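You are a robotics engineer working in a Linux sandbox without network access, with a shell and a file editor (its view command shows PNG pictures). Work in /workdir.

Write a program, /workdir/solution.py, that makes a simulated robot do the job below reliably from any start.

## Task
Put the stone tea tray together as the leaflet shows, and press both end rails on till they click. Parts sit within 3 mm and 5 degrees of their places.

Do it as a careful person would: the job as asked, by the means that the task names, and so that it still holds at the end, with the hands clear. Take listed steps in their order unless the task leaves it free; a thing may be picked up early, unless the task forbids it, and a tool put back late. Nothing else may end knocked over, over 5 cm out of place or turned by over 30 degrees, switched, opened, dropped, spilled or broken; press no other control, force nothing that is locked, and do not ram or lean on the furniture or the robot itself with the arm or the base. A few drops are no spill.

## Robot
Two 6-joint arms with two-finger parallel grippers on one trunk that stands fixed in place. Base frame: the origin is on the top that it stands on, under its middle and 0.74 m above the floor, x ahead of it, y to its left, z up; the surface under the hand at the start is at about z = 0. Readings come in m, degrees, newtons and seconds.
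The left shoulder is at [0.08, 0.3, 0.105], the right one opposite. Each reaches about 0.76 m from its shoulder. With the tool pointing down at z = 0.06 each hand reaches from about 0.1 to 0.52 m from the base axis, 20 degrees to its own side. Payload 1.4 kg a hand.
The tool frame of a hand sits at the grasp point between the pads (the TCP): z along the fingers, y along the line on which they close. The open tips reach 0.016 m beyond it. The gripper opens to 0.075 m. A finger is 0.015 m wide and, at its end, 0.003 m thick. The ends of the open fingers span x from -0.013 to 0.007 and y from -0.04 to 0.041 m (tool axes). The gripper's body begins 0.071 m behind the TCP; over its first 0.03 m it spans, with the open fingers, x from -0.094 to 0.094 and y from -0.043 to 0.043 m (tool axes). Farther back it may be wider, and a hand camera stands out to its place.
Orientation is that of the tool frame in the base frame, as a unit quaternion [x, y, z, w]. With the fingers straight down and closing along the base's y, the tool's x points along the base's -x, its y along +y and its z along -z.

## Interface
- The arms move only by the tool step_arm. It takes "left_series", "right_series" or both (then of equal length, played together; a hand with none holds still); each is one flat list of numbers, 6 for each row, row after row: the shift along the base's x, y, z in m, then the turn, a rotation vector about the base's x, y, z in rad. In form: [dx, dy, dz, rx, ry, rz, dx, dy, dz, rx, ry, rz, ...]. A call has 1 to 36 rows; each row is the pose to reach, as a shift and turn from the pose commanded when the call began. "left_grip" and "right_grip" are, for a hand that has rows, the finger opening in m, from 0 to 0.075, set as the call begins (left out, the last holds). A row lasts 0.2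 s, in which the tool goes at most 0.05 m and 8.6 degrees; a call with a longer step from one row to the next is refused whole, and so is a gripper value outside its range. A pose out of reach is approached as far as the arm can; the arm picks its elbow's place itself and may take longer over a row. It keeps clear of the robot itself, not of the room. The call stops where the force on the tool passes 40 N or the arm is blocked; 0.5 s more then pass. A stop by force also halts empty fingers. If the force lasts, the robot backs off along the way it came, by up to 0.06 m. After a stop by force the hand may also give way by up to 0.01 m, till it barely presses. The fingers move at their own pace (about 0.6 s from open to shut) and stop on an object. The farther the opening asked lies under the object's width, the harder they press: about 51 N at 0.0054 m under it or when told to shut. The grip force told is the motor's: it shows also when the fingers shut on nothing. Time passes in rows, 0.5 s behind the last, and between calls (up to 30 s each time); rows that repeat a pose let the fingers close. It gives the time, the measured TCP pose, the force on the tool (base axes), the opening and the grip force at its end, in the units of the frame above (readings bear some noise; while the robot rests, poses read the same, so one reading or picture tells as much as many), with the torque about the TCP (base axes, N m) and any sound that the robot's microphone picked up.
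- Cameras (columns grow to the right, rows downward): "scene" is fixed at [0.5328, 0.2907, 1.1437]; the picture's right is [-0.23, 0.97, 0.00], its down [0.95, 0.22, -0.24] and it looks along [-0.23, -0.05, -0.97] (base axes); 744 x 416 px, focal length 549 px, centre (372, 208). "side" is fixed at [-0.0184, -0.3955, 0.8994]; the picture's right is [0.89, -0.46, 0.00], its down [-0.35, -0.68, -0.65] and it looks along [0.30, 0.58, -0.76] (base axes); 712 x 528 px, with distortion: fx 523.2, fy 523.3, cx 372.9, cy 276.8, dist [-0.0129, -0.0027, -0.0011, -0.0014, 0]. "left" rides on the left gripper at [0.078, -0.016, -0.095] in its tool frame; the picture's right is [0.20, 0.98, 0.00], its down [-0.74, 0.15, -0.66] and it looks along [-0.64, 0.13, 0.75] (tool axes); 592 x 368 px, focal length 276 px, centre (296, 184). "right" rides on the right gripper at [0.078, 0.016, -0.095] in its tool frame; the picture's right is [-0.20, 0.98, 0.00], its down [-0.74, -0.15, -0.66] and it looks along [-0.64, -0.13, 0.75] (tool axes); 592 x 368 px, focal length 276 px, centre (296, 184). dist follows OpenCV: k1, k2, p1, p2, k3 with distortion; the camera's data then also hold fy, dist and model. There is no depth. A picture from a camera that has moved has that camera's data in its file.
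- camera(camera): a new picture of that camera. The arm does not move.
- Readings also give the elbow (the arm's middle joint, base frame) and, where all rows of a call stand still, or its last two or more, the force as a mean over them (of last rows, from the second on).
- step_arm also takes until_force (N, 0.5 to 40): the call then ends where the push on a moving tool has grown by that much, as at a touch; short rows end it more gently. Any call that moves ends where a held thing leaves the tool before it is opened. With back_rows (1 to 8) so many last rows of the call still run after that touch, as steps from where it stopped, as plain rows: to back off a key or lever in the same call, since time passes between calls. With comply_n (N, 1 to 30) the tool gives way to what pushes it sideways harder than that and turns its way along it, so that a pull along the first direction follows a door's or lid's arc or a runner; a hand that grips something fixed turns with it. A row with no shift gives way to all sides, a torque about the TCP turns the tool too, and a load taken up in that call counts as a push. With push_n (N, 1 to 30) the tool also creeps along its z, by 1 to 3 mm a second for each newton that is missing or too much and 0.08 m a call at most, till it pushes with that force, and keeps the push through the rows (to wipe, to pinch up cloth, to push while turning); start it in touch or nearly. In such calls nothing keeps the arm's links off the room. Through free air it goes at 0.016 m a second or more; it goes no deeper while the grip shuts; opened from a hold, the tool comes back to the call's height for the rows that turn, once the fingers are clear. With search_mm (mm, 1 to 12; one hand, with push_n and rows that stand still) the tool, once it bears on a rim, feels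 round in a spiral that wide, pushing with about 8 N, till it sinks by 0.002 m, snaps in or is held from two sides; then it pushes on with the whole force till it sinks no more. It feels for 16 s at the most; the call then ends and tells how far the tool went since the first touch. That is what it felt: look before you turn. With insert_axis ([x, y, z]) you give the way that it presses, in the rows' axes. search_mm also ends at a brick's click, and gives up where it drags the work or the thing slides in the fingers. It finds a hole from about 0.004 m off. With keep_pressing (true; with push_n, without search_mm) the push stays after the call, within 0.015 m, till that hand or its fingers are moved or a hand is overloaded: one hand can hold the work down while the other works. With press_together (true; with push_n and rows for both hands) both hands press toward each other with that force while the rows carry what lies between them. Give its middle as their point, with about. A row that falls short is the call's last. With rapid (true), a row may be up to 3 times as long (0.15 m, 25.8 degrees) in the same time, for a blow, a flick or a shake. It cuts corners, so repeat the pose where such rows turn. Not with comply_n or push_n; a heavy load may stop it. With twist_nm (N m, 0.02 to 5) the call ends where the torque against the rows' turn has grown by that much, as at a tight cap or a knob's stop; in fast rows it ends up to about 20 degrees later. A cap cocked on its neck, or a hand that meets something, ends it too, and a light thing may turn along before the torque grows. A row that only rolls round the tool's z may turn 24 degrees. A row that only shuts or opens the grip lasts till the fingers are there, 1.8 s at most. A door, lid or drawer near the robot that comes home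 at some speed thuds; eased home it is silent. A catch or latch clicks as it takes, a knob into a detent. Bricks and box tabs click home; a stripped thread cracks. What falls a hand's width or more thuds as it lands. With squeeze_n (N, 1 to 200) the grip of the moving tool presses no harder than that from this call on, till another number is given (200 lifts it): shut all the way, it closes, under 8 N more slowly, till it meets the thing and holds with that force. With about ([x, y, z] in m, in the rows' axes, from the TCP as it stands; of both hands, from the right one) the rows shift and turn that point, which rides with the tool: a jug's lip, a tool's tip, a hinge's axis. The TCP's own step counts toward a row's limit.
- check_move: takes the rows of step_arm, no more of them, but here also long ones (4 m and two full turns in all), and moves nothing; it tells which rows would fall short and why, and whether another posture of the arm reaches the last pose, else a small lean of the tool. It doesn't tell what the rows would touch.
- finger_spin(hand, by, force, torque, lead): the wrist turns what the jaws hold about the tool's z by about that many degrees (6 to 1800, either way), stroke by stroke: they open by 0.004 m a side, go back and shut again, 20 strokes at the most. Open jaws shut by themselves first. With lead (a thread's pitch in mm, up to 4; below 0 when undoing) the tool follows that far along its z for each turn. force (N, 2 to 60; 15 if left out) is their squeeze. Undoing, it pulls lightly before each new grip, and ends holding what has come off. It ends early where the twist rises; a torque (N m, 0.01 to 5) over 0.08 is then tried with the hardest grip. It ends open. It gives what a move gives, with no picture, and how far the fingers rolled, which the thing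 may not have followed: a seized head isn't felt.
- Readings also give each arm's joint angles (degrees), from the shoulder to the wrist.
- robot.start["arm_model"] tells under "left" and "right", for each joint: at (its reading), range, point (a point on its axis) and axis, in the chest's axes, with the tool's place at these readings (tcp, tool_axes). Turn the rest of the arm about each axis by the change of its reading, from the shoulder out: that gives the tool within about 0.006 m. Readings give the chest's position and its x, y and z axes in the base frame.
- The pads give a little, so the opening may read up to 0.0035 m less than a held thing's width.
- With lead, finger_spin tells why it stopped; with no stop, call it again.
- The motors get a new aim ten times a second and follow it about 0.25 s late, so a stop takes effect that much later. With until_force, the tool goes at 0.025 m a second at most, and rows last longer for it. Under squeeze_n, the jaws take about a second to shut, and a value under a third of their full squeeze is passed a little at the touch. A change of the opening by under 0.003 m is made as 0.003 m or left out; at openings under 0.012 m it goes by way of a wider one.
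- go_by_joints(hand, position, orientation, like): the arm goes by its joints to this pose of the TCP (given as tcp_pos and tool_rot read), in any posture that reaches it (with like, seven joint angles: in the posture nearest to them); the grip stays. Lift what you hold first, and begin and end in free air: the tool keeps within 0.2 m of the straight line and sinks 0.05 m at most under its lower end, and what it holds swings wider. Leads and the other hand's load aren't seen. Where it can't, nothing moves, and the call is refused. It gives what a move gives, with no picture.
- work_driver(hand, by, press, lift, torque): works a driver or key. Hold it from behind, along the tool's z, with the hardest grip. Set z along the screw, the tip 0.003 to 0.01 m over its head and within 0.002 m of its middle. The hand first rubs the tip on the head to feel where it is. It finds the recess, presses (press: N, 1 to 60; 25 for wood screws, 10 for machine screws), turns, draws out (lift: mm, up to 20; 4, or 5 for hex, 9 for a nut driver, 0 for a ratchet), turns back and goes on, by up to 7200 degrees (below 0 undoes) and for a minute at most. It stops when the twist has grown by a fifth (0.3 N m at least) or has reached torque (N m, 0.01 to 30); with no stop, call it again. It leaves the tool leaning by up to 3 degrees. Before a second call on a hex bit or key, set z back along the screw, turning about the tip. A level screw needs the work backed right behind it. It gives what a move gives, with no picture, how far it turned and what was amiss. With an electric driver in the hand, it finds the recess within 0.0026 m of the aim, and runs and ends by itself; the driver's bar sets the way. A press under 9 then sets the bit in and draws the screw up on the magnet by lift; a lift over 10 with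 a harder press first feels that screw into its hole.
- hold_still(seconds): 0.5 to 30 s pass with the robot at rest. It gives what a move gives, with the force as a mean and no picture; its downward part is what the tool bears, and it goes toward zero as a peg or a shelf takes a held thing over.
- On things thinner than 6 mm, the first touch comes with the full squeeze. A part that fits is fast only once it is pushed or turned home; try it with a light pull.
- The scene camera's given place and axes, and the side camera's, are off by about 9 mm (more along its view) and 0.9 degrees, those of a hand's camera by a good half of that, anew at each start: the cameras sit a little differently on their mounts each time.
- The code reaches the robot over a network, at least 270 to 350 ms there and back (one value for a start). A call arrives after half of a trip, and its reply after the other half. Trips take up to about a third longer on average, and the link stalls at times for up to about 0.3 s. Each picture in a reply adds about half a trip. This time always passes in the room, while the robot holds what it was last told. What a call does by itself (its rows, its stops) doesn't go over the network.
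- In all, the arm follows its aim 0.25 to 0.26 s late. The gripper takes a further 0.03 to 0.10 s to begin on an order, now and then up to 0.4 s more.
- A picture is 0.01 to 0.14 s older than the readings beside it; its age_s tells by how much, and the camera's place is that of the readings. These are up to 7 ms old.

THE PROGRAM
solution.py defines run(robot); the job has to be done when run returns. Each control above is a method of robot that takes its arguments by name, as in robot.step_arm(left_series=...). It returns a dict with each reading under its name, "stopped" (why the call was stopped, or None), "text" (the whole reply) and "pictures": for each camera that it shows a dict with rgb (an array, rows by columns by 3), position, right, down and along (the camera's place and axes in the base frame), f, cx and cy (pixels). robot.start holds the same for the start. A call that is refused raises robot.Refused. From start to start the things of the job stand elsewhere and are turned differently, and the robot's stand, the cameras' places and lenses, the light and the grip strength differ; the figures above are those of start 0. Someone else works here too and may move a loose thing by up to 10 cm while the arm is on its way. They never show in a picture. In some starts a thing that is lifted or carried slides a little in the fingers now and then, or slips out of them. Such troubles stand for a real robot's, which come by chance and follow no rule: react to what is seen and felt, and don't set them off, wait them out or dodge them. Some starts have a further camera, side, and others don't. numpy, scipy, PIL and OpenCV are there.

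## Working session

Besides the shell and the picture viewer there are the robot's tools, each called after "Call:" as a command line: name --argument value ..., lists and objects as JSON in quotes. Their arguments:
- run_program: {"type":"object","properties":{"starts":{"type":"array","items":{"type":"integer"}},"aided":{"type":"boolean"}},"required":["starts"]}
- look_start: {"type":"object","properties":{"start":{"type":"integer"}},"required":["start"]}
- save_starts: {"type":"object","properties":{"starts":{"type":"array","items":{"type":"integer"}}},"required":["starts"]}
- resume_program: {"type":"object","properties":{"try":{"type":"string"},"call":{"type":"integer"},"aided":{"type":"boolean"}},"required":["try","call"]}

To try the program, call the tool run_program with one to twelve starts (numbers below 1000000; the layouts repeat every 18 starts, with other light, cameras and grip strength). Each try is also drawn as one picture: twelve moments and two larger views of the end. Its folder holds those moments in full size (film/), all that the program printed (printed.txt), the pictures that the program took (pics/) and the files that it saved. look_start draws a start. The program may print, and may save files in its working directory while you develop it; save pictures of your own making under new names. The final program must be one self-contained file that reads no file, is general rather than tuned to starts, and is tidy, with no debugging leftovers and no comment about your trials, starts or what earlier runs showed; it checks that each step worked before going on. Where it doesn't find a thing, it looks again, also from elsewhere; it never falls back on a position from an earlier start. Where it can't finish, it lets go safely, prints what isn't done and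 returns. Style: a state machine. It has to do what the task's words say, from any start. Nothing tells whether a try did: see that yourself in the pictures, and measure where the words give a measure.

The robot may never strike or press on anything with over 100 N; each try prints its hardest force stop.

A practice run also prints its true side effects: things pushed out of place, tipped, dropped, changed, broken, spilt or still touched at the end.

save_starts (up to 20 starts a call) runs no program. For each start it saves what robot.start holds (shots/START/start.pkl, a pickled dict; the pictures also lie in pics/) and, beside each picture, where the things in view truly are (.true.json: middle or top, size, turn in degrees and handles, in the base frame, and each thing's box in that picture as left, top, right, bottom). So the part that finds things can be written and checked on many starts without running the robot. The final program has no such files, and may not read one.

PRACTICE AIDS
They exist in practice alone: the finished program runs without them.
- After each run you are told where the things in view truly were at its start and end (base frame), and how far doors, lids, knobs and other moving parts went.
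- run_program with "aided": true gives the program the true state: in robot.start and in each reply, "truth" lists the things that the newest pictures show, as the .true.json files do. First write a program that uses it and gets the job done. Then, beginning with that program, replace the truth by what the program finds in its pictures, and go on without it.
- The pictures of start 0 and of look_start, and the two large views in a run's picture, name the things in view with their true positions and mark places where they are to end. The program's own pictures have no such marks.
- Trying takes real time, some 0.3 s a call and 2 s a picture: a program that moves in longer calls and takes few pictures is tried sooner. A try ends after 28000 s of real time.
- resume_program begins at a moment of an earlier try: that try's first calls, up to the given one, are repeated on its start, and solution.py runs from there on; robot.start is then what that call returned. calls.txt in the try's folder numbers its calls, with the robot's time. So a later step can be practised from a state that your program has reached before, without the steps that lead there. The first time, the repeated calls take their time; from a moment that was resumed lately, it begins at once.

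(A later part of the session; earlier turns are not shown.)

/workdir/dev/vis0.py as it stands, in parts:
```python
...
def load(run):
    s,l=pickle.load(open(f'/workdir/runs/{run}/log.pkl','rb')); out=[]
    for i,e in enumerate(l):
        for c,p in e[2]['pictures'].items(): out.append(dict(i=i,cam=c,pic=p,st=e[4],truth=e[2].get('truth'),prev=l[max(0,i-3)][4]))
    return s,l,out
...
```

View /workdir/viz/a.png

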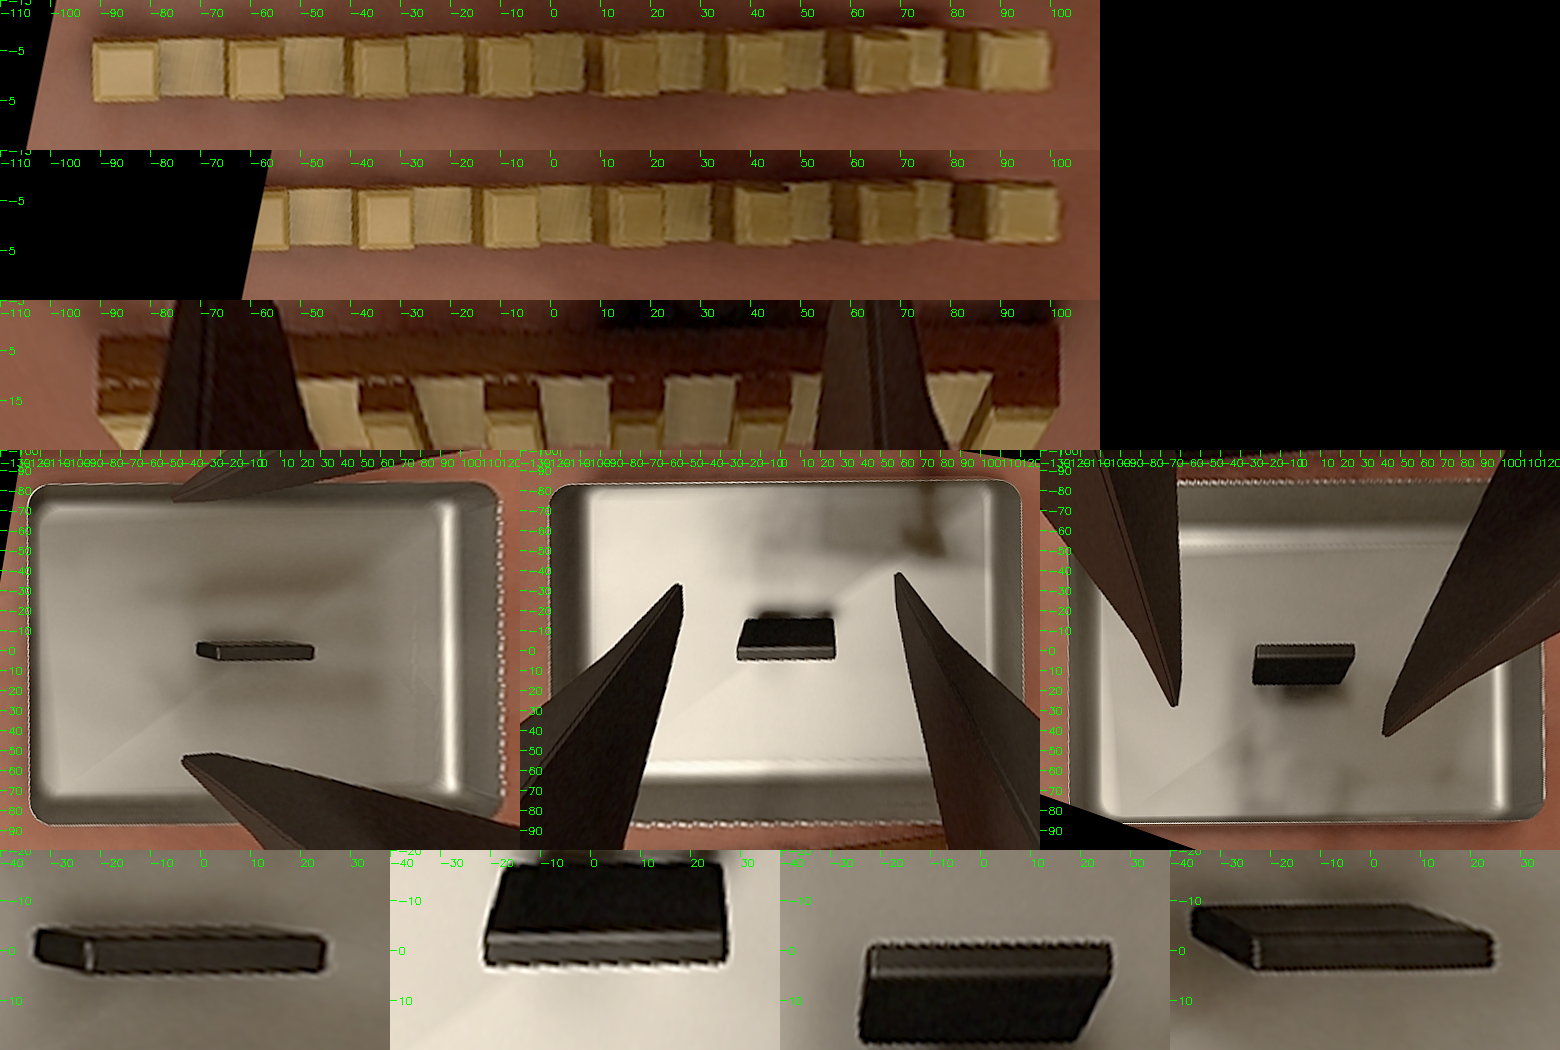

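```bash
cd /workdir; ls; ls dev runs viz; wc -l dev/*.py; cat dev/xlib.py
```

```text
dev
pics
runs
shots
solution.py
start0
viz
dev:
an1.py
cal14.py
fit1.py
fit2.py
fit3.py
fit4.py
fit5.py
geo1.py
getx.py
kin_check.py
leaf.py
masks.py
mont.py
rect.py
tri.py
vis0.py
x1.py
xcal.py
xlib.py

runs:
002_start7
003_start7
004_start7
005_start10
005_start14
006_start14
007_start14
008_start14

viz:
a.png
fit_005_start10.pkl
fit_005_start14.pkl
scene_0.png
scene_1.png
scene_2.png
side_0.png
side_1.png
side_2.png
   10 dev/an1.py
    1 dev/cal14.py
   21 dev/fit1.py
   49 dev/fit2.py
   30 dev/fit3.py
   37 dev/fit4.py
   12 dev/fit5.py
   26 dev/geo1.py
    6 dev/getx.py
   16 dev/kin_check.py
   19 dev/leaf.py
   20 dev/masks.py
   16 dev/mont.py
   21 dev/rect.py
    9 dev/tri.py
  132 dev/vis0.py
   25 dev/x1.py
   35 dev/xcal.py
   80 dev/xlib.py
  565 total
import numpy as np, pickle, time, os, sys
from scipy.spatial.transform import Rotation as Rot
np.set_printoptions(precision=4, suppress=True, linewidth=200)
def Rz(d): return Rot.from_euler('z', d, degrees=True).as_matrix()
def Ry(d): return Rot.from_euler('y', d, degrees=True).as_matrix()
def Rx(d): return Rot.from_euler('x', d, degrees=True).as_matrix()
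DOWN = np.diag([-1., 1., -1.])
def tool(yaw=0, pitch=0, roll=0):
    return Rz(yaw) @ Ry(pitch) @ Rx(roll) @ DOWN
SIDE = {'left': 1, 'right': -1}
LO = np.array([-148, -88, 2, -88, -88, -118.]); HI = np.array([148, 118, 175, 88, 88, 118.])
def canon(h, q):
    s = SIDE[h]
    return np.array([-s * q[0], q[1], q[3], q[4], s * (q[5] - 90), s * q[6]], float)
def fk(h, a):
    R = Rz(a[0]); p = np.array([0.06, 0.3 * SIDE[h], 0.105]) + R @ [0.02, 0, 0]
    R = R @ Ry(a[1]); p = p + R @ [0, 0, 0.264]
    R = R @ Ry(a[2] - 90); p = p + R @ [0.245, 0, 0.06]
    R = R @ Ry(a[3] - 90); p = p + R @ [0, 0, -0.074]
    R = R @ Rx(a[4]) @ Rz(a[5]) @ DOWN
    return p + R @ [0.044, 0, 0.1663], R
def ik(h, p, R):
    w = np.array(p) - R @ [0.044, 0, 0.1663] - [0.06, 0.3 * SIDE[h], 0.105]
    a1 = np.degrees(np.arctan2(w[1], w[0]))
    th, a5, a6 = Rot.from_matrix(Rz(-a1) @ R @ DOWN).as_euler('YXZ', degrees=True)
    j = Rz(-a1) @ w - [0.02, 0, 0] + Ry(th) @ [0, 0, 0.074]
    L1, L2 = 0.264, np.hypot(0.245, 0.06); d = np.hypot(j[0], j[2])
    c = (d * d - L1 * L1 - L2 * L2) / (2 * L1 * L2)
    if abs(c) > 1: return None
    e = np.arccos(c)
    a2 = np.degrees(np.arctan2(j[0], j[2]) - np.arctan2(L2 * np.sin(e), L1 + L2 * np.cos(e)))
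    a3 = np.degrees(e + np.arctan2(0.06, 0.245))
    a = np.array([a1, a2, a3, th + 180 - a2 - a3, a5, a6])
    return a
def ok(a, m=1): return a is not None and np.all(a > LO + m) and np.all(a < HI - m)
def look(h, target, dist, yaw, pitch, roll=0):
    R = tool(yaw, pitch, roll); s = SIDE[h]
    al = np.array([-0.64, 0.13 * s, 0.75]); al /= np.linalg.norm(al)
    return np.array(target) - R @ al * dist - R @ [0.078, -0.016 * s, -0.095], R
class X:
    def __init__(s, robot):
        s.r = robot; s.last = dict(robot.start); s.log = []
        s.cmd = {h: s.pose(h) for h in ('left', 'right')}
    def pose(s, h):
        return np.array(s.last[h + '_tcp_pos']), Rot.from_quat(s.last[h + '_tool_rot']).as_matrix()
    def call(s, name, **kw):
        t = time.time()
        o = getattr(s.r, name)(**kw)
        s.last.update(o)
        s.log.append((name, kw, o, time.time() - t, dict(s.last), dict(s.cmd)))
        return o
    def move(s, h, p, R=None, step=0.03, ang=5.5, hold=0, joint=True, quiet=False, **kw):
        p0, R0 = s.cmd[h]
        p = np.array(p, float)
        if R is None: R = R0
        a0, a1 = ik(h, p0, R0), ik(h, p, R)
        if not ok(a1):
            print('UNREACHABLE', p, a1); return None
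        rv = Rot.from_matrix(R @ R0.T).as_rotvec()
        def at(u): return fk(h, a0 + (a1 - a0) * u) if joint else (p0 + (p - p0) * u, Rot.from_rotvec(rv * u).as_matrix() @ R0)
        S = [at(u) for u in np.linspace(0, 1, 21)]
        n = int(np.ceil(20 * max([1e-3] + [max(np.linalg.norm(A[0] - B[0]) / step, np.degrees(Rot.from_matrix(A[1] @ B[1].T).magnitude()) / ang) for A, B in zip(S, S[1:])])))
        if n + hold > 36:
            s.move(h, *at(0.5), step, ang, joint=joint, quiet=True)
            return s.move(h, p, R, step, ang, hold, joint, **kw)
        rows = []
        for i in range(n + hold):
            pp, RR = at(min(1, (i + 1) / n))
            rows.append(np.r_[pp - p0, Rot.from_matrix(RR @ R0.T).as_rotvec()])
        if 'grip' in kw: kw[h + '_grip'] = kw.pop('grip')
        s.cmd[h] = (p, R)
        o = s.call('step_arm', **{h + '_series': [float(v) for v in np.concatenate(rows)]}, **kw)
        pm, Rm = s.pose(h)
        if not quiet: print(len(s.log), h, 'cmd', p.round(3), 'err mm', ((pm - p) * 1000).round(1), 'dq', (ik(h, pm, Rm) - a1).round(2), 'F', o.get(h + '_force'), 'q', a1.round(), o['stopped'] or '', [v for k, v in o.items() if 'reach' in k or 'sound' in k] or '')
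        if o['stopped']: s.cmd[h] = (pm, Rm)
        return o
    def pic(s, c):
        return s.call('camera', camera=c)
    def save(s):
        pickle.dump((s.r.start, s.log), open('log.pkl', 'wb'))
```

```bash
cd /workdir; cat dev/vis0.py; cat dev/mont.py
```

```text
import numpy as np, cv2, pickle, sys
from scipy.spatial.transform import Rotation as Rot
from scipy.ndimage import maximum_filter1d, gaussian_filter1d
sys.path.insert(0,'/workdir/dev')
from xlib import *
from mont import mont
def pose(p=(0,0,0),R=np.eye(3)):
    T=np.eye(4); T[:3,:3]=R; T[:3,3]=p; return T
def inv(T): return pose(-T[:3,:3].T@T[:3,3],T[:3,:3].T)
def exp(d): return pose(d[:3],Rot.from_rotvec(d[3:]).as_matrix())
def log(T): return np.r_[T[:3,3],Rot.from_matrix(T[:3,:3]).as_rotvec()]
def app(T,P): return P@T[:3,:3].T+T[:3,3]
def skew(v): return np.array([[0,-v[2],v[1]],[v[2],0,-v[0]],[-v[1],v[0],0]])
def adj(T):
    A=np.zeros((6,6)); R=T[:3,:3]; A[:3,:3]=A[3:,3:]=R; A[:3,3:]=skew(T[:3,3])@R; return A
def campose(p):
    R=np.array([p['right'],p['down'],p['along']]).T; U,_,V=np.linalg.svd(R); return pose(p['position'],U@V)
class View:
    def __init__(s,p,mask=None):
        s.rgb=p['rgb']; s.im=cv2.GaussianBlur(p['rgb'].astype('f4'),(0,0),0.6); s.f=p['f']; s.c=np.array([p['cx'],p['cy']])-0.5
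        s.T=campose(p); s.mask=np.zeros(s.rgb.shape[:2],bool) if mask is None else mask
    def proj(s,Pc): return s.f*Pc[...,:2]/np.maximum(Pc[...,2:],1e-3)+s.c
    def free(s,uv,m=3):
        h,w=s.mask.shape; ok=(uv[...,0]>m)&(uv[...,0]<w-1-m)&(uv[...,1]>m)&(uv[...,1]<h-1-m)
        i=np.clip(uv,0,[w-1,h-1]).round().astype(int)
        return ok&~s.mask[i[...,1],i[...,0]]
def hidden(eye,P,boxes,eps=2e-4):
    lo,hi=boxes[:,0]+eps,boxes[:,1]-eps
    d=(P-eye)[:,None]; d=np.where(abs(d)<1e-9,1e-9,d)
    a,b=(lo-eye)/d,(hi-eye)/d
    t0,t1=np.minimum(a,b).max(-1),np.maximum(a,b).min(-1)
    return ((t0<t1)&(t0<1)&(t1>0)).any(1)
def samples(segs,step):
    P,D,I=[],[],[]
    for k,(a,b) in enumerate(segs):
        a,b=np.array(a,float),np.array(b,float); L=np.linalg.norm(b-a); n=max(1,int(round(L/step)))
        P.append(a+(b-a)*((np.arange(n)+.5)/n)[:,None]); D.append(np.tile((b-a)/L,(n,1))); I+= [k]*n
    return np.vstack(P),np.vstack(D),np.array(I)
def loop(pts): return list(zip(pts,pts[1:]+pts[:1]))
def rect(x,y,z,cx=0,cy=0): return loop([(cx+x,cy+y,z),(cx-x,cy+y,z),(cx-x,cy-y,z),(cx+x,cy-y,z)])
def geom(v,T,P,D):
    Pc=app(T,P); uv=v.proj(Pc); t=v.proj(Pc+1e-4*D@T[:3,:3].T)-uv; t/=np.linalg.norm(t,axis=1)[:,None]+1e-12
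    n=np.c_[-t[:,1],t[:,0]]; z=np.maximum(Pc[:,2],1e-3)
    g=(v.f/z)[:,None]*np.c_[n,-(n*Pc[:,:2]).sum(1)/z]@T[:3,:3]
    return uv,n,np.c_[g,np.cross(P,g)]
def profiles(v,uv,n,L):
    o=np.arange(-L-1,L+1.01,0.5); t=np.c_[n[:,1],-n[:,0]]
    G=uv[:,None]+o[None,:,None]*n[:,None]
    I=sum(cv2.remap(v.im,(G+k*t[:,None]).astype('f4'),None,cv2.INTER_LINEAR,borderMode=cv2.BORDER_REPLICATE) for k in (-2,-1,0,1,2))/5
    g=np.linalg.norm((I[:,3:-1]-I[:,1:-3])/np.sqrt((I[:,3:-1]+I[:,1:-3]).mean(-1,keepdims=True)/200+0.25),axis=-1)
    return o[2:-2],g*v.free(G[:,2:-2],1)
def fit(v,T0,P,D,boxes,C,seed=0,I=None,search=True):
    rng=np.random.default_rng(seed); T=T0.copy(); Ci=np.linalg.inv(C)
    def vis(T):
        uv=v.proj(app(T,P)); return v.free(uv)&(app(T,P)[:,2]>0.03)&~hidden(inv(T)[:3,3],P,boxes)
    Lc=np.linalg.cholesky(C)
    for rnd in range(2 if search else 0):
        k=vis(T); uv,n,J=geom(v,T,P[k],D[k])
        if k.sum()<10: return None
        L=int(np.clip(2.5*np.sqrt(np.percentile(((J@Lc)**2).sum(1),90)),4,45)); o,g=profiles(v,uv,n,L)
        S=g**2/(g**2+8**2); S=S-gaussian_filter1d(S,16,axis=1)
        d0=log(inv(T0)@T); cand=rng.normal(size=(4000,6))@Lc.T*(1 if rnd==0 else .4); cand[0]=0
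        sc=L/8
        for it in range(6):
            Sb=gaussian_filter1d(S,max(1,sc*2),axis=1)
            idx=np.clip(((cand@J.T+L)*2).round().astype(int),0,len(o)-1)
            s=Sb[np.arange(len(J)),idx].sum(1)*max(1,sc)**.7-0.5*(((cand+d0)@Ci)*(cand+d0)).sum(1)
            top=cand[np.argsort(-s)[:30]]
            W=np.linalg.cholesky(np.linalg.inv(Ci*2+J.T@J/len(J)/sc**2*6))
            cand=np.vstack([top,np.repeat(top,50,0)+rng.normal(size=(1500,6))@W.T]); sc=max(sc*.6,.5)
        T=T@exp(top[0])
    for sig in (3,2,1.5,1,1,.7,.7):
        k=vis(T); uv,n,J=geom(v,T,P[k],D[k]); o,g=profiles(v,uv,n,6)
        if k.sum()<10: return None
        pk=np.zeros_like(g,bool); pk[:,1:-1]=(g[:,1:-1]>g[:,:-2])&(g[:,1:-1]>=g[:,2:])&(g[:,:-2]>0)&(g[:,2:]>0)
        s=pk*g**2/(g**2+8**2)/(1+(o/sig/1.5)**2); j=np.clip(s.argmax(1),1,len(o)-2); r=np.arange(len(j))
        a,b,c=g[r,j-1],g[r,j],g[r,j+1]; d=o[j]+.25*np.clip((a-c)/(a-2*b+c-1e-6),-1,1)
        w0=pk[r,j]*b**2/(b**2+8**2); dl=np.zeros(6); d0=log(inv(T0)@T)
        for _ in range(3):
            e=d-J@dl; w=w0/(1+(e/sig)**2)**2
            H=(J.T*w)@J/0.7**2; dl=np.linalg.solve(H+Ci,(J.T*w)@d/0.7**2-Ci@d0)
        T=T@exp(dl)
    return dict(T=T,H=H,q=w.mean(),n=len(w),k=np.flatnonzero(k),e=e,w=w,w0=w0,uv=uv,nrm=n,hit=uv+n*d[:,None],J=J)
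def draw(v,r,scale=1,gamma=.7):
    im=(255*(v.rgb[...,::-1]/255.)**gamma).astype('u1'); im=cv2.resize(im,None,fx=scale,fy=scale,interpolation=cv2.INTER_CUBIC)
    for rr in (r if isinstance(r,list) else [r]):
      if rr is not None:
        for p,w in zip(rr['uv'],rr['w']): cv2.circle(im,tuple(((p+.5)*scale-.5).round().astype(int).tolist()),1,(0,255,0) if w>.3 else (0,0,255),-1)
    return im
def load(run):
    s,l=pickle.load(open(f'/workdir/runs/{run}/log.pkl','rb')); out=[]
    for i,e in enumerate(l):
        for c,p in e[2]['pictures'].items(): out.append(dict(i=i,cam=c,pic=p,st=e[4],truth=e[2].get('truth'),prev=l[max(0,i-3)][4]))
    return s,l,out
def mount(h):
    s=SIDE[h]; a=np.array([-0.6429,0.1331*s,0.7543]); a/=np.linalg.norm(a); r=np.array([a[1],-a[0],0]); r/=np.linalg.norm(r)
    return pose([0.078,-0.016*s,-0.095],np.c_[r,np.cross(a,r),a])
FINGER=np.array([[7,0,16],[7,3,16],[-10,0,16],[-10,3,16],[7.5,6.3,-11.5],[7.5,23,-50],[7.5,23,-62],[7.5,2,-62],[-45,2,-62],[-45,23,-62]])/1000
def hand_mask(h,gap,M=None,margin=14):
    M=mount(h) if M is None else M; m=np.zeros((368,592),'u1'); Mi=inv(M)
    for s in (1,-1):
        Pc=app(Mi,(FINGER+[0,gap/2,0])*[1,s,1]); uv=276*Pc[:,:2]/Pc[:,2:]+[295.5,183.5]
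        cv2.fillConvexPoly(m,cv2.convexHull(uv.round().astype(np.int32)),1)
    Pc=app(Mi,np.array([[.006,gap/2-.038,-.06],[.006,gap/2+.025,-.06],[.006,gap/2+.025,-.09],[.006,gap/2-.04,-.09]])); uv=276*Pc[:,:2]/Pc[:,2:]+[295.5,183.5]
    cv2.fillConvexPoly(m,cv2.convexHull(uv.round().astype(np.int32)),1); m[350:,60:530]=1
    return cv2.dilate(m,cv2.getStructuringElement(cv2.MORPH_ELLIPSE,(2*margin+1,)*2))>0
def tray_model(X=.135,Y=.102,Z=.054,x=.12,y=.087,hx=.126,hy=.093,hr=.0035,zf=0.01,px=.075,pw=.0065,pd=.0095,pz=.013,full=True):
    S=rect(X,Y,Z)+rect(X,Y,0)+[((a*X,b*Y,0),(a*X,b*Y,Z)) for a in (1,-1) for b in (1,-1)]
    B=[[[-X,-Y,0],[X,Y,zf]]]+[[[-X,-Y,0],[-x,Y,Z]],[[x,-Y,0],[X,Y,Z]]]
    for b in (1,-1):
        S+=[((b*x,-y,Z),(b*x,y,Z))]
        for x0,x1 in ((-x,-px-pw),(-px+pw,px-pw),(px+pw,x)):
            S+=[((x0,b*y,Z),(x1,b*y,Z))]
        B+=[np.sort([[-X,b*y,0],[X,b*Y,Z]],0)]
    P,D,I=samples(S,.005)
    return P,D,I,np.array(B)
TP=dict(X=.135,Y=.102,Z=.054,x=.121,y=.088,hx=.12,hy=.095,hr=.0034,zf=0.0083,px=.07,pw=.00645,py=.096,pz=.030,Z0=.0023)
def tray_segs(X,Y,Z,x,y,hx,hy,hr,zf,px,pw,py,pz,Z0):
    S=rect(X,Y,Z)+rect(X,Y,Z0)+[((a*X,b*Y,0),(a*X,b*Y,Z)) for a in (1,-1) for b in (1,-1)]+rect(x,y,zf)
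    B=[[[-X,-Y,0],[X,Y,zf]]]+[[[-X,-Y,0],[-x,Y,Z]],[[x,-Y,0],[X,Y,Z]]]
    for b in (1,-1):
        S+=[((b*x,-y,Z),(b*x,y,Z))]
        for x0,x1 in ((-x,-px-pw),(-px+pw,px-pw),(px+pw,x)):
            S+=[((x0,b*y,Z),(x1,b*y,Z))]; B+=[np.sort([[x0,b*y,0],[x1,b*Y,Z]],0)]
        B+=[np.sort([[-X,b*y,0],[X,b*Y,pz]],0),np.sort([[-X,b*py,0],[X,b*Y,Z]],0)]
        for a in (1,-1):
            S+=loop([(a*px-pw,b*y,Z),(a*px-pw,b*py,Z),(a*px+pw,b*py,Z),(a*px+pw,b*y,Z)])[:3]
            for t in np.arange(8)*np.pi/4:
                c=np.array([a*hx+hr*np.cos(t),b*hy+hr*np.sin(t),Z]); u=np.array([-np.sin(t),np.cos(t),0])*.001; S+=[(c-u,c+u)]
    return S,np.array(B)
def tray_model(**k):
    S,B=tray_segs(**{**TP,**k}); return (*samples(S,.004),B)
import sys, cv2, numpy as np, os
def mont(files, out, cols=2, scale=1.0, gamma=1.0):
    ims=[]
    for f in files:
        im=cv2.imread(f) if isinstance(f,str) else f
        if gamma!=1: im=(255*(im/255.)**gamma).astype(np.uint8)
        if scale!=1: im=cv2.resize(im,None,fx=scale,fy=scale,interpolation=cv2.INTER_CUBIC if scale>1 else cv2.INTER_AREA)
        if isinstance(f,str): cv2.putText(im,os.path.basename(f)[:-4],(3,14),0,0.45,(0,255,0),1)
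        ims.append(im)
    H=max(i.shape[0] for i in ims); W=max(i.shape[1] for i in ims)
    rows=(len(ims)+cols-1)//cols
    c=np.zeros((H*rows,W*cols,3),np.uint8)
    for k,i in enumerate(ims): c[k//cols*H:k//cols*H+i.shape[0],k%cols*W:k%cols*W+i.shape[1]]=i
    cv2.imwrite(out,c)
if __name__=='__main__':
    mont(sys.argv[4:],'viz/a.png',int(sys.argv[1]),float(sys.argv[2]),float(sys.argv[3]))
```

```bash
cd /workdir; cat dev/fit2.py dev/fit4.py; cat shots/0/*scene*.true.json | head -c 6000; ls shots/0 shots/0/*
```

```text
from vis0 import *
from scipy.optimize import least_squares
import sys
def frames(h,a):
    R = Rz(a[0]); p = np.array([0.06, 0.3 * SIDE[h], 0.105]); F=[(p,np.array([0,0,1.]))]; p=p+ R @ [0.02, 0, 0]; y=R[:,1]; F.append((p,y))
    R = R @ Ry(a[1]); p = p + R @ [0, 0, 0.264]; F.append((p,y))
    R = R @ Ry(a[2] - 90); p = p + R @ [0.245, 0, 0.06]; F.append((p,y))
    R = R @ Ry(a[3] - 90); p = p + R @ [0, 0, -0.074]; F.append((p,R[:,0]))
    R = R @ Rx(a[4]); F.append((p,R[:,2])); R=R @ Rz(a[5]) @ DOWN
    return F,pose(p + R @ [0.044, 0, 0.1663], R)
def torque(h,a):
    F,T=frames(h,a)
    ms=[(1.5,(F[1][0]+F[2][0])/2,1),(1.0,(F[2][0]+F[3][0])/2,2),(.45,(F[3][0]+F[4][0])/2,3),(.4,F[4][0],4),(.7,app(T,np.array([-.035,0,-.09])),5)]
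    return np.array([sum(np.cross(c-F[j][0],[0,0,-9.81*m])@F[j][1] for m,c,k in ms if k>=j) for j in range(6)])
def joints(h,pic):
    T=campose(pic)@inv(mount(h)); return ik(h,T[:3,3],T[:3,:3])
def cam(h,d,x):
    return frames(h,d['a']+x[:6]+x[12:18]*d['tau']+x[18:24]*d['sg'])[1]@mount(h)@exp(x[6:12])
def prep(run):
    s,l,PP=load(run); out=[]
    for p in PP:
        h=p['cam']
        if h=='scene': continue
        a=joints(h,p['pic']); cm=ik(h,*l[p['i']][5][h])
        p.update(a=a,tau=torque(h,a),sg=np.sign(a-canon(h,p['prev'][h+'_joint angles'])),lag=cm-a,v=View(p['pic'],hand_mask(h,p['st'][h+'_finger_gap'])))
        out.append(p)
    t=[t for t in PP[-1]['truth'] if 'stone' in t['name']][0]
    return pose([*t['centre'][:2],0],Rz(t['yaw'])),out
def solve(h,W,ds,sig):
    def res(x):
        return np.concatenate([d['L']@log(inv(d['r']['T'])@inv(cam(h,d,x))@W) for d in ds])
    x=np.zeros(24)
    for it in range(4):
        r=res(x).reshape(-1,6); w=1/np.sqrt(1+(r**2).sum(1)/(12 if it else 1e3))
        x=least_squares(lambda x:np.r_[(res(x).reshape(-1,6)*w[:,None]).ravel(),x/sig],x,x_scale=sig,max_nfev=6).x
    return x,res(x).reshape(-1,6)
SIG=np.r_[[2]*6,[.006]*3,[.01]*3,[.5]*6,[.3]*6]
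if __name__=='__main__':
    run=sys.argv[1]; W,PP=prep(run); P,D,I,B=tray_model(); X={}
    for h in ('left','right'):
        ds=[p for p in PP if p['cam']==h]; x=np.zeros(24)
        for sp,sr in ((.008,.05),(.003,.012),(.0015,.006)):
            for d in ds:
                T0=inv(cam(h,d,x))@W; A=adj(inv(T0)); C=A@np.diag([sp]*3+[sr]*3)**2@A.T
                r=d['r']=fit(d['v'],T0,P,D,B,C)
                d['L']=np.linalg.cholesky(np.linalg.inv(np.linalg.inv(r['H']/10+1e-3*np.eye(6))+A@np.diag([.0005]*3+[.002]*3)**2@A.T)).T
            x,r=solve(h,W,ds,SIG); print(h,np.median((r**2).sum(1)),np.mean([d['r']['q'] for d in ds]))
        print(x[:6],x[6:9]*1000,np.degrees(x[9:12]),x[12:18],x[18:24],sep='\n'); X[h]=x
    pickle.dump((W,PP,X),open(f'/workdir/viz/fit_{run}.pkl','wb'))
from fit2 import *
P,D,I,B=tray_model()
# params: 0-5 offsets, 6-11 mount, 12-17 flex, 18-23 backlash, 24-29 base, 30-35 gain, 36-47 sin/cos, 48-53 lag
def cam2(h,d,x):
    a=d['a']; r=np.radians(a)
    b=pose([.06,.3*SIDE[h],0])
    return b@exp(x[24:30])@inv(b)@frames(h,a+x[:6]+x[12:18]*d['tau']+x[18:24]*d['sg']+x[30:36]*r+x[36:42]*np.sin(r)+x[42:48]*np.cos(r)+x[48:54]*d['lag'])[1]@mount(h)@exp(x[6:12])
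def solve2(h,W,ds,sig):
    k=np.flatnonzero(sig>0)
    def full(y): x=np.zeros(len(sig)); x[k]=y; return x
    def res(y):
        x=full(y); return np.concatenate([d['L']@log(inv(d['r']['T'])@inv(cam2(h,d,x))@W) for d in ds])
    y=np.zeros(len(k))
    for it in range(5):
        r=res(y); J=np.array([(res(y+np.eye(len(k))[i]*sig[k]*1e-3)-r)/1e-3 for i in range(len(k))]).T
        w=np.repeat(1/(1+(r.reshape(-1,6)**2).sum(1)/(12 if it>1 else 1e4)),6)
        Hh=(J.T*w)@J+np.eye(len(k)); y=y-sig[k]*np.linalg.solve(Hh,(J.T*w)@r+y/sig[k])
    return full(y),res(y).reshape(-1,6),full(np.sqrt(np.diag(np.linalg.inv(Hh)))*sig[k])
def S(flex=.5,bl=.3,base=(.003,.003,0,0,0,0),gain=0,sc=0,lag=0): return np.r_[[2]*6,[.006]*3,[.01]*3,[flex]*6,[bl]*6,base,[gain]*6,[sc]*12,[lag]*6]
if __name__=='__main__':
 for run in sys.argv[1:]:
  W,PP,X=pickle.load(open(f'/workdir/viz/fit_{run}.pkl','rb'))
  for h in X:
    ds=[p for p in PP if p['cam']==h]
    x=np.r_[X[h],np.zeros(30)]
    for rep in range(2):
      for d in ds:
        T0=inv(cam2(h,d,x))@W; A=adj(inv(T0)); C=A@np.diag([.003]*3+[.008]*3)**2@A.T
        r=d['r']=fit(d['v'],T0,P,D,B,C); Tt=mount(h)@T0; A=adj(inv(Tt))
        d['L']=np.linalg.cholesky(np.linalg.inv(np.linalg.inv(r['H']/4+1e-3*np.eye(6))+A@np.diag([.0003]*3+[.001]*3)**2@A.T)).T
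      x,r,sd=solve2(h,W,ds,S())
    for name,sig in dict(off=S(0,0),flex=S(bl=0),bl=S(),base=S(base=[.003]*3+[.01]*3),gain=S(gain=1),sc=S(sc=1),lag=S(lag=.3)).items():
        x,r,sd=solve2(h,W,ds,sig)
        E=np.array([log(inv(cam2(h,d,x)@inv(mount(h)))@W@inv(d['r']['T'])@inv(mount(h))) for d in ds])
        print(run,h,name,np.median((r**2).sum(1)).round(1),(np.median(abs(E),0)*1.48*np.r_[[1000]*3,[57.3]*3]).round(2))
        if name=='bl': print('  off',x[:6].round(2),'mount',(x[6:9]*1000).round(1),np.degrees(x[9:12]).round(2),'\n  flex',x[12:18].round(2),sd[12:18].round(2),'\n  bl',x[18:24].round(2),sd[18:24].round(2))
  pickle.dump((W,PP,X),open(f'/workdir/viz/fit_{run}.pkl','wb'))
shots/0/start.pkl

shots/0:
pics
start.pkl

shots/0/pics:
000_left.json
000_left.png
000_left.true.json
000_right.json
000_right.png
000_right.true.json
000_scene.json
000_scene.png
000_scene.true.json
000_side.json
000_side.png
000_side.true.jsoncat: 'shots/0/*scene*.true.json': No such file or directory
```

View /workdir/start0/pics/000_scene.png

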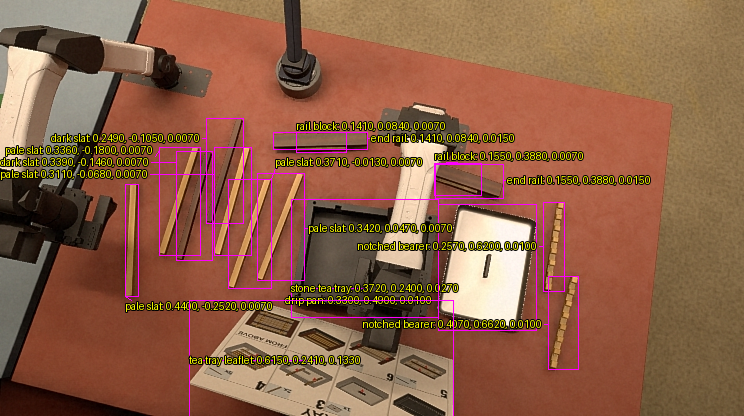

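```bash
cd /workdir; python3 - <<'E'
import json
t=json.load(open('shots/0/pics/000_scene.true.json'))
print(json.dumps(t)[:3500])
import pickle
s=pickle.load(open('shots/0/start.pkl','rb'))
print(s.keys())
for k,v in s['pictures'].items(): print(k,{a:(b if a!='rgb' else b.shape) for a,b in v.items()})
E
ls viz; cat dev/xcal.py dev/x1.py; cat dev/cal14.py | head -c 1500; nproc; free -g
```

```text
{"time_s": 0.0, "things": [{"name": "stone tea tray", "centre": [0.372, 0.24, 0.027], "size": [0.27, 0.204, 0.054], "yaw": -85.0, "tilt": 0, "foot_top_z": [0.0, 0.055], "box": [291, 199, 438, 317]}, {"name": "drip pan", "centre": [0.33, 0.49, 0.01], "size": [0.236, 0.17, 0.02], "yaw": 0.0, "tilt": 0, "foot_top_z": [0.0, 0.02], "box": [438, 204, 536, 330]}, {"name": "notched bearer", "centre": [0.257, 0.62, 0.01], "size": [0.012, 0.191, 0.019], "yaw": -90.0, "tilt": 0, "foot_top_z": [0.0, 0.019], "box": [543, 202, 564, 291]}, {"name": "notched bearer", "centre": [0.407, 0.662, 0.01], "size": [0.012, 0.191, 0.019], "yaw": -95.0, "tilt": 0, "foot_top_z": [0.0, 0.019], "box": [548, 276, 578, 369]}, {"name": "pale slat", "centre": [0.371, -0.013, 0.007], "size": [0.24, 0.013, 0.013], "yaw": -3.0, "tilt": 0, "foot_top_z": [0.0, 0.013], "box": [228, 179, 271, 288]}, {"name": "dark slat", "centre": [0.249, -0.105, 0.007], "size": [0.24, 0.013, 0.013], "yaw": 0.0, "tilt": 0, "foot_top_z": [0.0, 0.013], "box": [206, 118, 243, 223]}, {"name": "pale slat", "centre": [0.342, 0.047, 0.007], "size": [0.24, 0.013, 0.013], "yaw": -6.0, "tilt": 0, "foot_top_z": [0.0, 0.013], "box": [257, 173, 304, 280]}, {"name": "pale slat", "centre": [0.44, -0.252, 0.007], "size": [0.24, 0.013, 0.013], "yaw": 16.0, "tilt": 0, "foot_top_z": [0.0, 0.013], "box": [125, 184, 138, 296]}, {"name": "pale slat", "centre":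 [0.311, -0.068, 0.007], "size": [0.24, 0.013, 0.013], "yaw": 1.0, "tilt": 0, "foot_top_z": [0.0, 0.013], "box": [214, 147, 251, 255]}, {"name": "dark slat", "centre": [0.339, -0.146, 0.007], "size": [0.24, 0.013, 0.013], "yaw": 2.0, "tilt": 0, "foot_top_z": [0.0, 0.013], "box": [176, 151, 212, 260]}, {"name": "pale slat", "centre": [0.336, -0.18, 0.007], "size": [0.24, 0.013, 0.013], "yaw": 0.0, "tilt": 0, "foot_top_z": [0.0, 0.013], "box": [159, 147, 200, 255]}, {"name": "end rail", "centre": [0.155, 0.388, 0.015], "size": [0.03, 0.204, 0.023], "yaw": -6.0, "tilt": 0, "foot_top_z": [0.003, 0.026], "box": [435, 164, 503, 198]}, {"name": "end rail", "centre": [0.141, 0.084, 0.015], "size": [0.03, 0.204, 0.023], "yaw": 14.0, "tilt": 0, "foot_top_z": [0.003, 0.026], "box": [273, 132, 367, 149]}, {"name": "tea tray leaflet", "centre": [0.615, 0.241, 0.133], "size": [0.42, 0.193, 0.265], "yaw": -94.0, "tilt": 0, "foot_top_z": [0.0, 0.265], "box": [189, 300, 453, 416]}, {"name": "rail block", "centre": [0.155, 0.388, 0.007], "size": [0.11, 0.04, 0.014], "yaw": -96.0, "tilt": 0, "foot_top_z": [0.0, 0.014], "box": [434, 163, 481, 195]}, {"name": "rail block", "centre": [0.141, 0.084, 0.007], "size": [0.11, 0.04, 0.014], "yaw": -76.0, "tilt": 0, "foot_top_z": [0.0, 0.014], "box": [296, 132, 346, 152]}]}
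dict_keys(['stopped', 'text', 'time', 'left_tcp_pos', 'left_tool_rot', 'left_force', 'left_ft_torque', 'left_finger_gap', 'left_gripper_force', 'left_joint angles', 'left_elbow', 'right_tcp_pos', 'right_tool_rot', 'right_force', 'right_ft_torque', 'right_finger_gap', 'right_gripper_force', 'right_joint angles', 'right_elbow', 'chest position', 'chest axes', 'pictures', 'arm_model'])
scene {'position': array([0.5328, 0.2907, 1.1437]), 'right': array([-0.2294,  0.9733,  0.    ]), 'down': array([ 0.9455,  0.2228, -0.2375]), 'along': array([-0.2311, -0.0545, -0.9714]), 'f': 549.4, 'cx': 372.0, 'cy': 208.0, 'age_s': 0.03, 'rgb': (416, 744, 3)}
right {'position': array([ 0.3223, -0.2802,  0.2184]), 'right': array([2.060e-01, 9.785e-01, 2.000e-04]), 'down': array([ 0.7577, -0.1597,  0.6328]), 'along': array([ 0.6193, -0.1303, -0.7744]), 'f': 276.0, 'cx': 296.0, 'cy': 184.0, 'age_s': 0.035, 'rgb': (368, 592, 3)}
left {'position': array([0.321 , 0.2803, 0.2112]), 'right': array([-0.2051,  0.9787, -0.0037]), 'down': array([0.7466, 0.159 , 0.646 ]), 'along': array([ 0.6329,  0.1297, -0.7634]), 'f': 276.0, 'cx': 296.0, 'cy': 184.0, 'age_s': 0.055, 'rgb': (368, 592, 3)}
side {'position': array([-0.0184, -0.3955,  0.8994]), 'right': array([ 0.8894, -0.4571,  0.    ]), 'down': array([-0.3474, -0.6759, -0.65  ]), 'along': array([ 0.2971,  0.5781, -0.76  ]), 'f': 523.2, 'cx': 372.9, 'cy': 276.8, 'fy': 523.3, 'dist': array([-0.0129, -0.0027, -0.0011, -0.0014,  0.    ]), 'model': 'radial', 'age_s': 0.024, 'rgb': (528, 712, 3)}
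a.png
fit_005_start10.pkl
fit_005_start14.pkl
scene_0.png
scene_1.png
scene_2.png
side_0.png
side_1.png
side_2.png
def pose(p=(0,0,0),R=np.eye(3)):
    T=np.eye(4); T[:3,:3]=R; T[:3,3]=p; return T
def inv(T): return pose(-T[:3,:3].T@T[:3,3],T[:3,:3].T)
def exp(d): return pose(d[:3],Rot.from_rotvec(d[3:]).as_matrix())
def log(T): return np.r_[T[:3,3],Rot.from_matrix(T[:3,:3]).as_rotvec()]
def app(T,P): return P@T[:3,:3].T+T[:3,3]
def mount(h):
    s=SIDE[h]; a=np.array([-0.6429,0.1331*s,0.7543]); a/=np.linalg.norm(a); r=np.array([a[1],-a[0],0]); r/=np.linalg.norm(r)
    return pose([0.078,-0.016*s,-0.095],np.c_[r,np.cross(a,r),a])
def frames(h,a):
    R = Rz(a[0]); p = np.array([0.06, 0.3 * SIDE[h], 0.105]); F=[(p,np.array([0,0,1.]))]; p=p+ R @ [0.02, 0, 0]; y=R[:,1]; F.append((p,y))
    R = R @ Ry(a[1]); p = p + R @ [0, 0, 0.264]; F.append((p,y))
    R = R @ Ry(a[2] - 90); p = p + R @ [0.245, 0, 0.06]; F.append((p,y))
    R = R @ Ry(a[3] - 90); p = p + R @ [0, 0, -0.074]; F.append((p,R[:,0]))
    R = R @ Rx(a[4]); F.append((p,R[:,2])); R=R @ Rz(a[5]) @ DOWN
    return F,pose(p + R @ [0.044, 0, 0.1663], R)
def torque(h,a):
    F,T=frames(h,a)
    ms=[(1.5,(F[1][0]+F[2][0])/2,1),(1.0,(F[2][0]+F[3][0])/2,2),(.45,(F[3][0]+F[4][0])/2,3),(.4,F[4][0],4),(.7,app(T,np.array([-.035,0,-.09])),5)]
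    return np.array([sum(np.cross(c-F[j][0],[0,0,-9.81*m])@F[j][1] for m,c,k in ms if k>=j) for j in range(6)])
def cam2(h,d,x):
    a=d['a']; r=np.radians(a)
    b=pose([.06,.3*SIDE[h],0])
    return b@exp(x[24:30])@inv(b)@frames(h,a+x[:6]+x[12:18]*d['tau']+x[18:24]*d['sg']+x[30:36]*r+x[36:42]*np.sin(r)+x[42:48]*np.cos(r)+x[48:54]*d['lag'])[1]@mount(h)@exp(x[6:12])
CAL={'left': [-0.5565, 0.15407, 0.11287, 2.914, -0.62409, -1.40769, 0.00263, 0.00211, 0.00612, -0.00153, 0.00146, 0.00257, 0.0, 0.03346, 0.00443, 0.56074, 0.76365, 0.01406, -0.15527, -0.04081, -0.00578, -0.01507, -0.03336, -0.03324, 0.01542, 0.00495, -0.00425, 0.00334, -0.01368, 0.0, 0.0, 0.0, 0.0, 0.0, 0.0, 0.0, 0.0, 0.0, 0.0, 0.0, 0.0, 0.0, 0.0, 0.0, 0.0, 0.0, 0.0, 0.0, 0.0, 0.0, 0.0, 0.0, 0.0, 0.0], 'right': [-0.64371, 0.35235, 0.46837, 1.80787, 0.23188, -1.5907, 0.00481, 0.00022, 0.00811, 0.00532, -0.00173, -0.00047, 0.0, 0.03095, -0.01067, 0.19323, 0.23348, 0.03146, -0.13455, -0.04264, -0.01171, -0.02322, -0.03091, -0.01811, 0.00628, 0.00026, -0.00124, -0.00458, -0.01112, 0.0, 0.0, 0.0, 0.0, 0.0, 0.0, 0.0, 0.0, 0.0, 0.0, 0.0, 0.0, 0.0, 0.0, 0.0, 0.0, 0.0, 0.0, 0.0, 0.0, 0.0, 0.0, 0.0, 0.0, 0.0]}

def true_tool(h,a):
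    x=np.array(CAL[h]); return cam2(h,dict(a=a,tau=torque(h,a),sg=np.zeros(6),lag=np.zeros(6)),x)@inv(mount(h)@exp(x[6:12]))
def aim(h,p,R):
    G=pose(p,R); T=G
    for _ in range(4):
        a=ik(h,T[:3,3],T[:3,:3])
        if a is None: return p,R
        T=T@inv(true_tool(h,a))@G
    return T[:3,3],T[:3,:3]
def run(robot):
    x = X(robot); L='left'; Rr='right'
    def go(h,p,R,**k): return x.move(h,*aim(h,np.array(p),R),quiet=True,**k)
    def view(h,t,d,yaw,pitch):
        if go(h,*look(h,t,d,yaw,pitch)): x.pic(h)
    try:
        B=np.array([.131,-.033,0]); 
        go(L,[0.25,0.2,0.15],tool(-40,0))
        go(L,B+[0,0,.09],tool(-75),grip=.06); x.pic(L)
        go(L,B+[0,0,.030],tool(-75),joint=False); x.pic(L)
        print(go(L,B+[0,0,.030],tool(-75),grip=0,hold=3)['left_finger_gap']); x.pic(L)
        go(L,B+[0,0,.13],tool(-75),joint=False); x.pic(L)
        go(L,[0.25,0.2,0.15],tool(-40,0))
        go(L,[0.3,0.08,0.15],tool(0,0)); x.pic(L)
        go(Rr,[0.25,-0.2,0.15],tool(60,-20))
        for t,d,yaw,p in (([.30,.08,.135],.22,90,-48),([.39,.08,.135],.17,80,-52),([.21,.08,.135],.17,90,-52)): view(Rr,t,d,yaw,p)
        go(L,[0.3,0.08,0.17],tool(0,0,-50)); x.pic(L)
        for t,d,yaw,p in (([.30,.07,.16],.22,90,-55),([.22,.07,.16],.16,90,-55)): view(Rr,t,d,yaw,p)
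        go(Rr,[0.35,-0.3,0.13],tool(0,0))
        E=pose([.363,.148,0],Rz(177))
        go(L,[.30,.15,.12],tool(-93))
        go(L,app(E,np.array([.12,0,.09])),tool(-93)); x.pic(L)
        go(L,app(E,np.array([.12,0,.085])),tool(-93)); x.pic(L)
    finally:
        x.save()
CAL={'left': [-0.5565, 0.15407, 0.11287, 2.914, -0.62409, -1.40769, 0.00263, 0.00211, 0.00612, -0.00153, 0.00146, 0.00257, 0.0, 0.03346, 0.00443, 0.56074, 0.76365, 0.01406, -0.15527, -0.04081, -0.00578, -0.01507, -0.03336, -0.03324, 0.01542, 0.00495, -0.00425, 0.00334, -0.01368, 0.0, 0.0, 0.0, 0.0, 0.0, 0.0, 0.0, 0.0, 0.0, 0.0, 0.0, 0.0, 0.0, 0.0, 0.0, 0.0, 0.0, 0.0, 0.0, 0.0, 0.0, 0.0, 0.0, 0.0, 0.0], 'right': [-0.64371, 0.35235, 0.46837, 1.80787, 0.23188, -1.5907, 0.00481, 0.00022, 0.00811, 0.00532, -0.00173, -0.00047, 0.0, 0.03095, -0.01067, 0.19323, 0.23348, 0.03146, -0.13455, -0.04264, -0.01171, -0.02322, -0.03091, -0.01811, 0.00628, 0.00026, -0.00124, -0.00458, -0.01112, 0.0, 0.0, 0.0, 0.0, 0.0, 0.0, 0.0, 0.0, 0.0, 0.0, 0.0, 0.0, 0.0, 0.0, 0.0, 0.0, 0.0, 0.0, 0.0, 0.0, 0.0, 0.0, 0.0, 0.0, 0.0]}
2
               total        used        free      shared  buff/cache   available
Mem:               3           0           3           0           0           3
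Swap:              0           0           0
```

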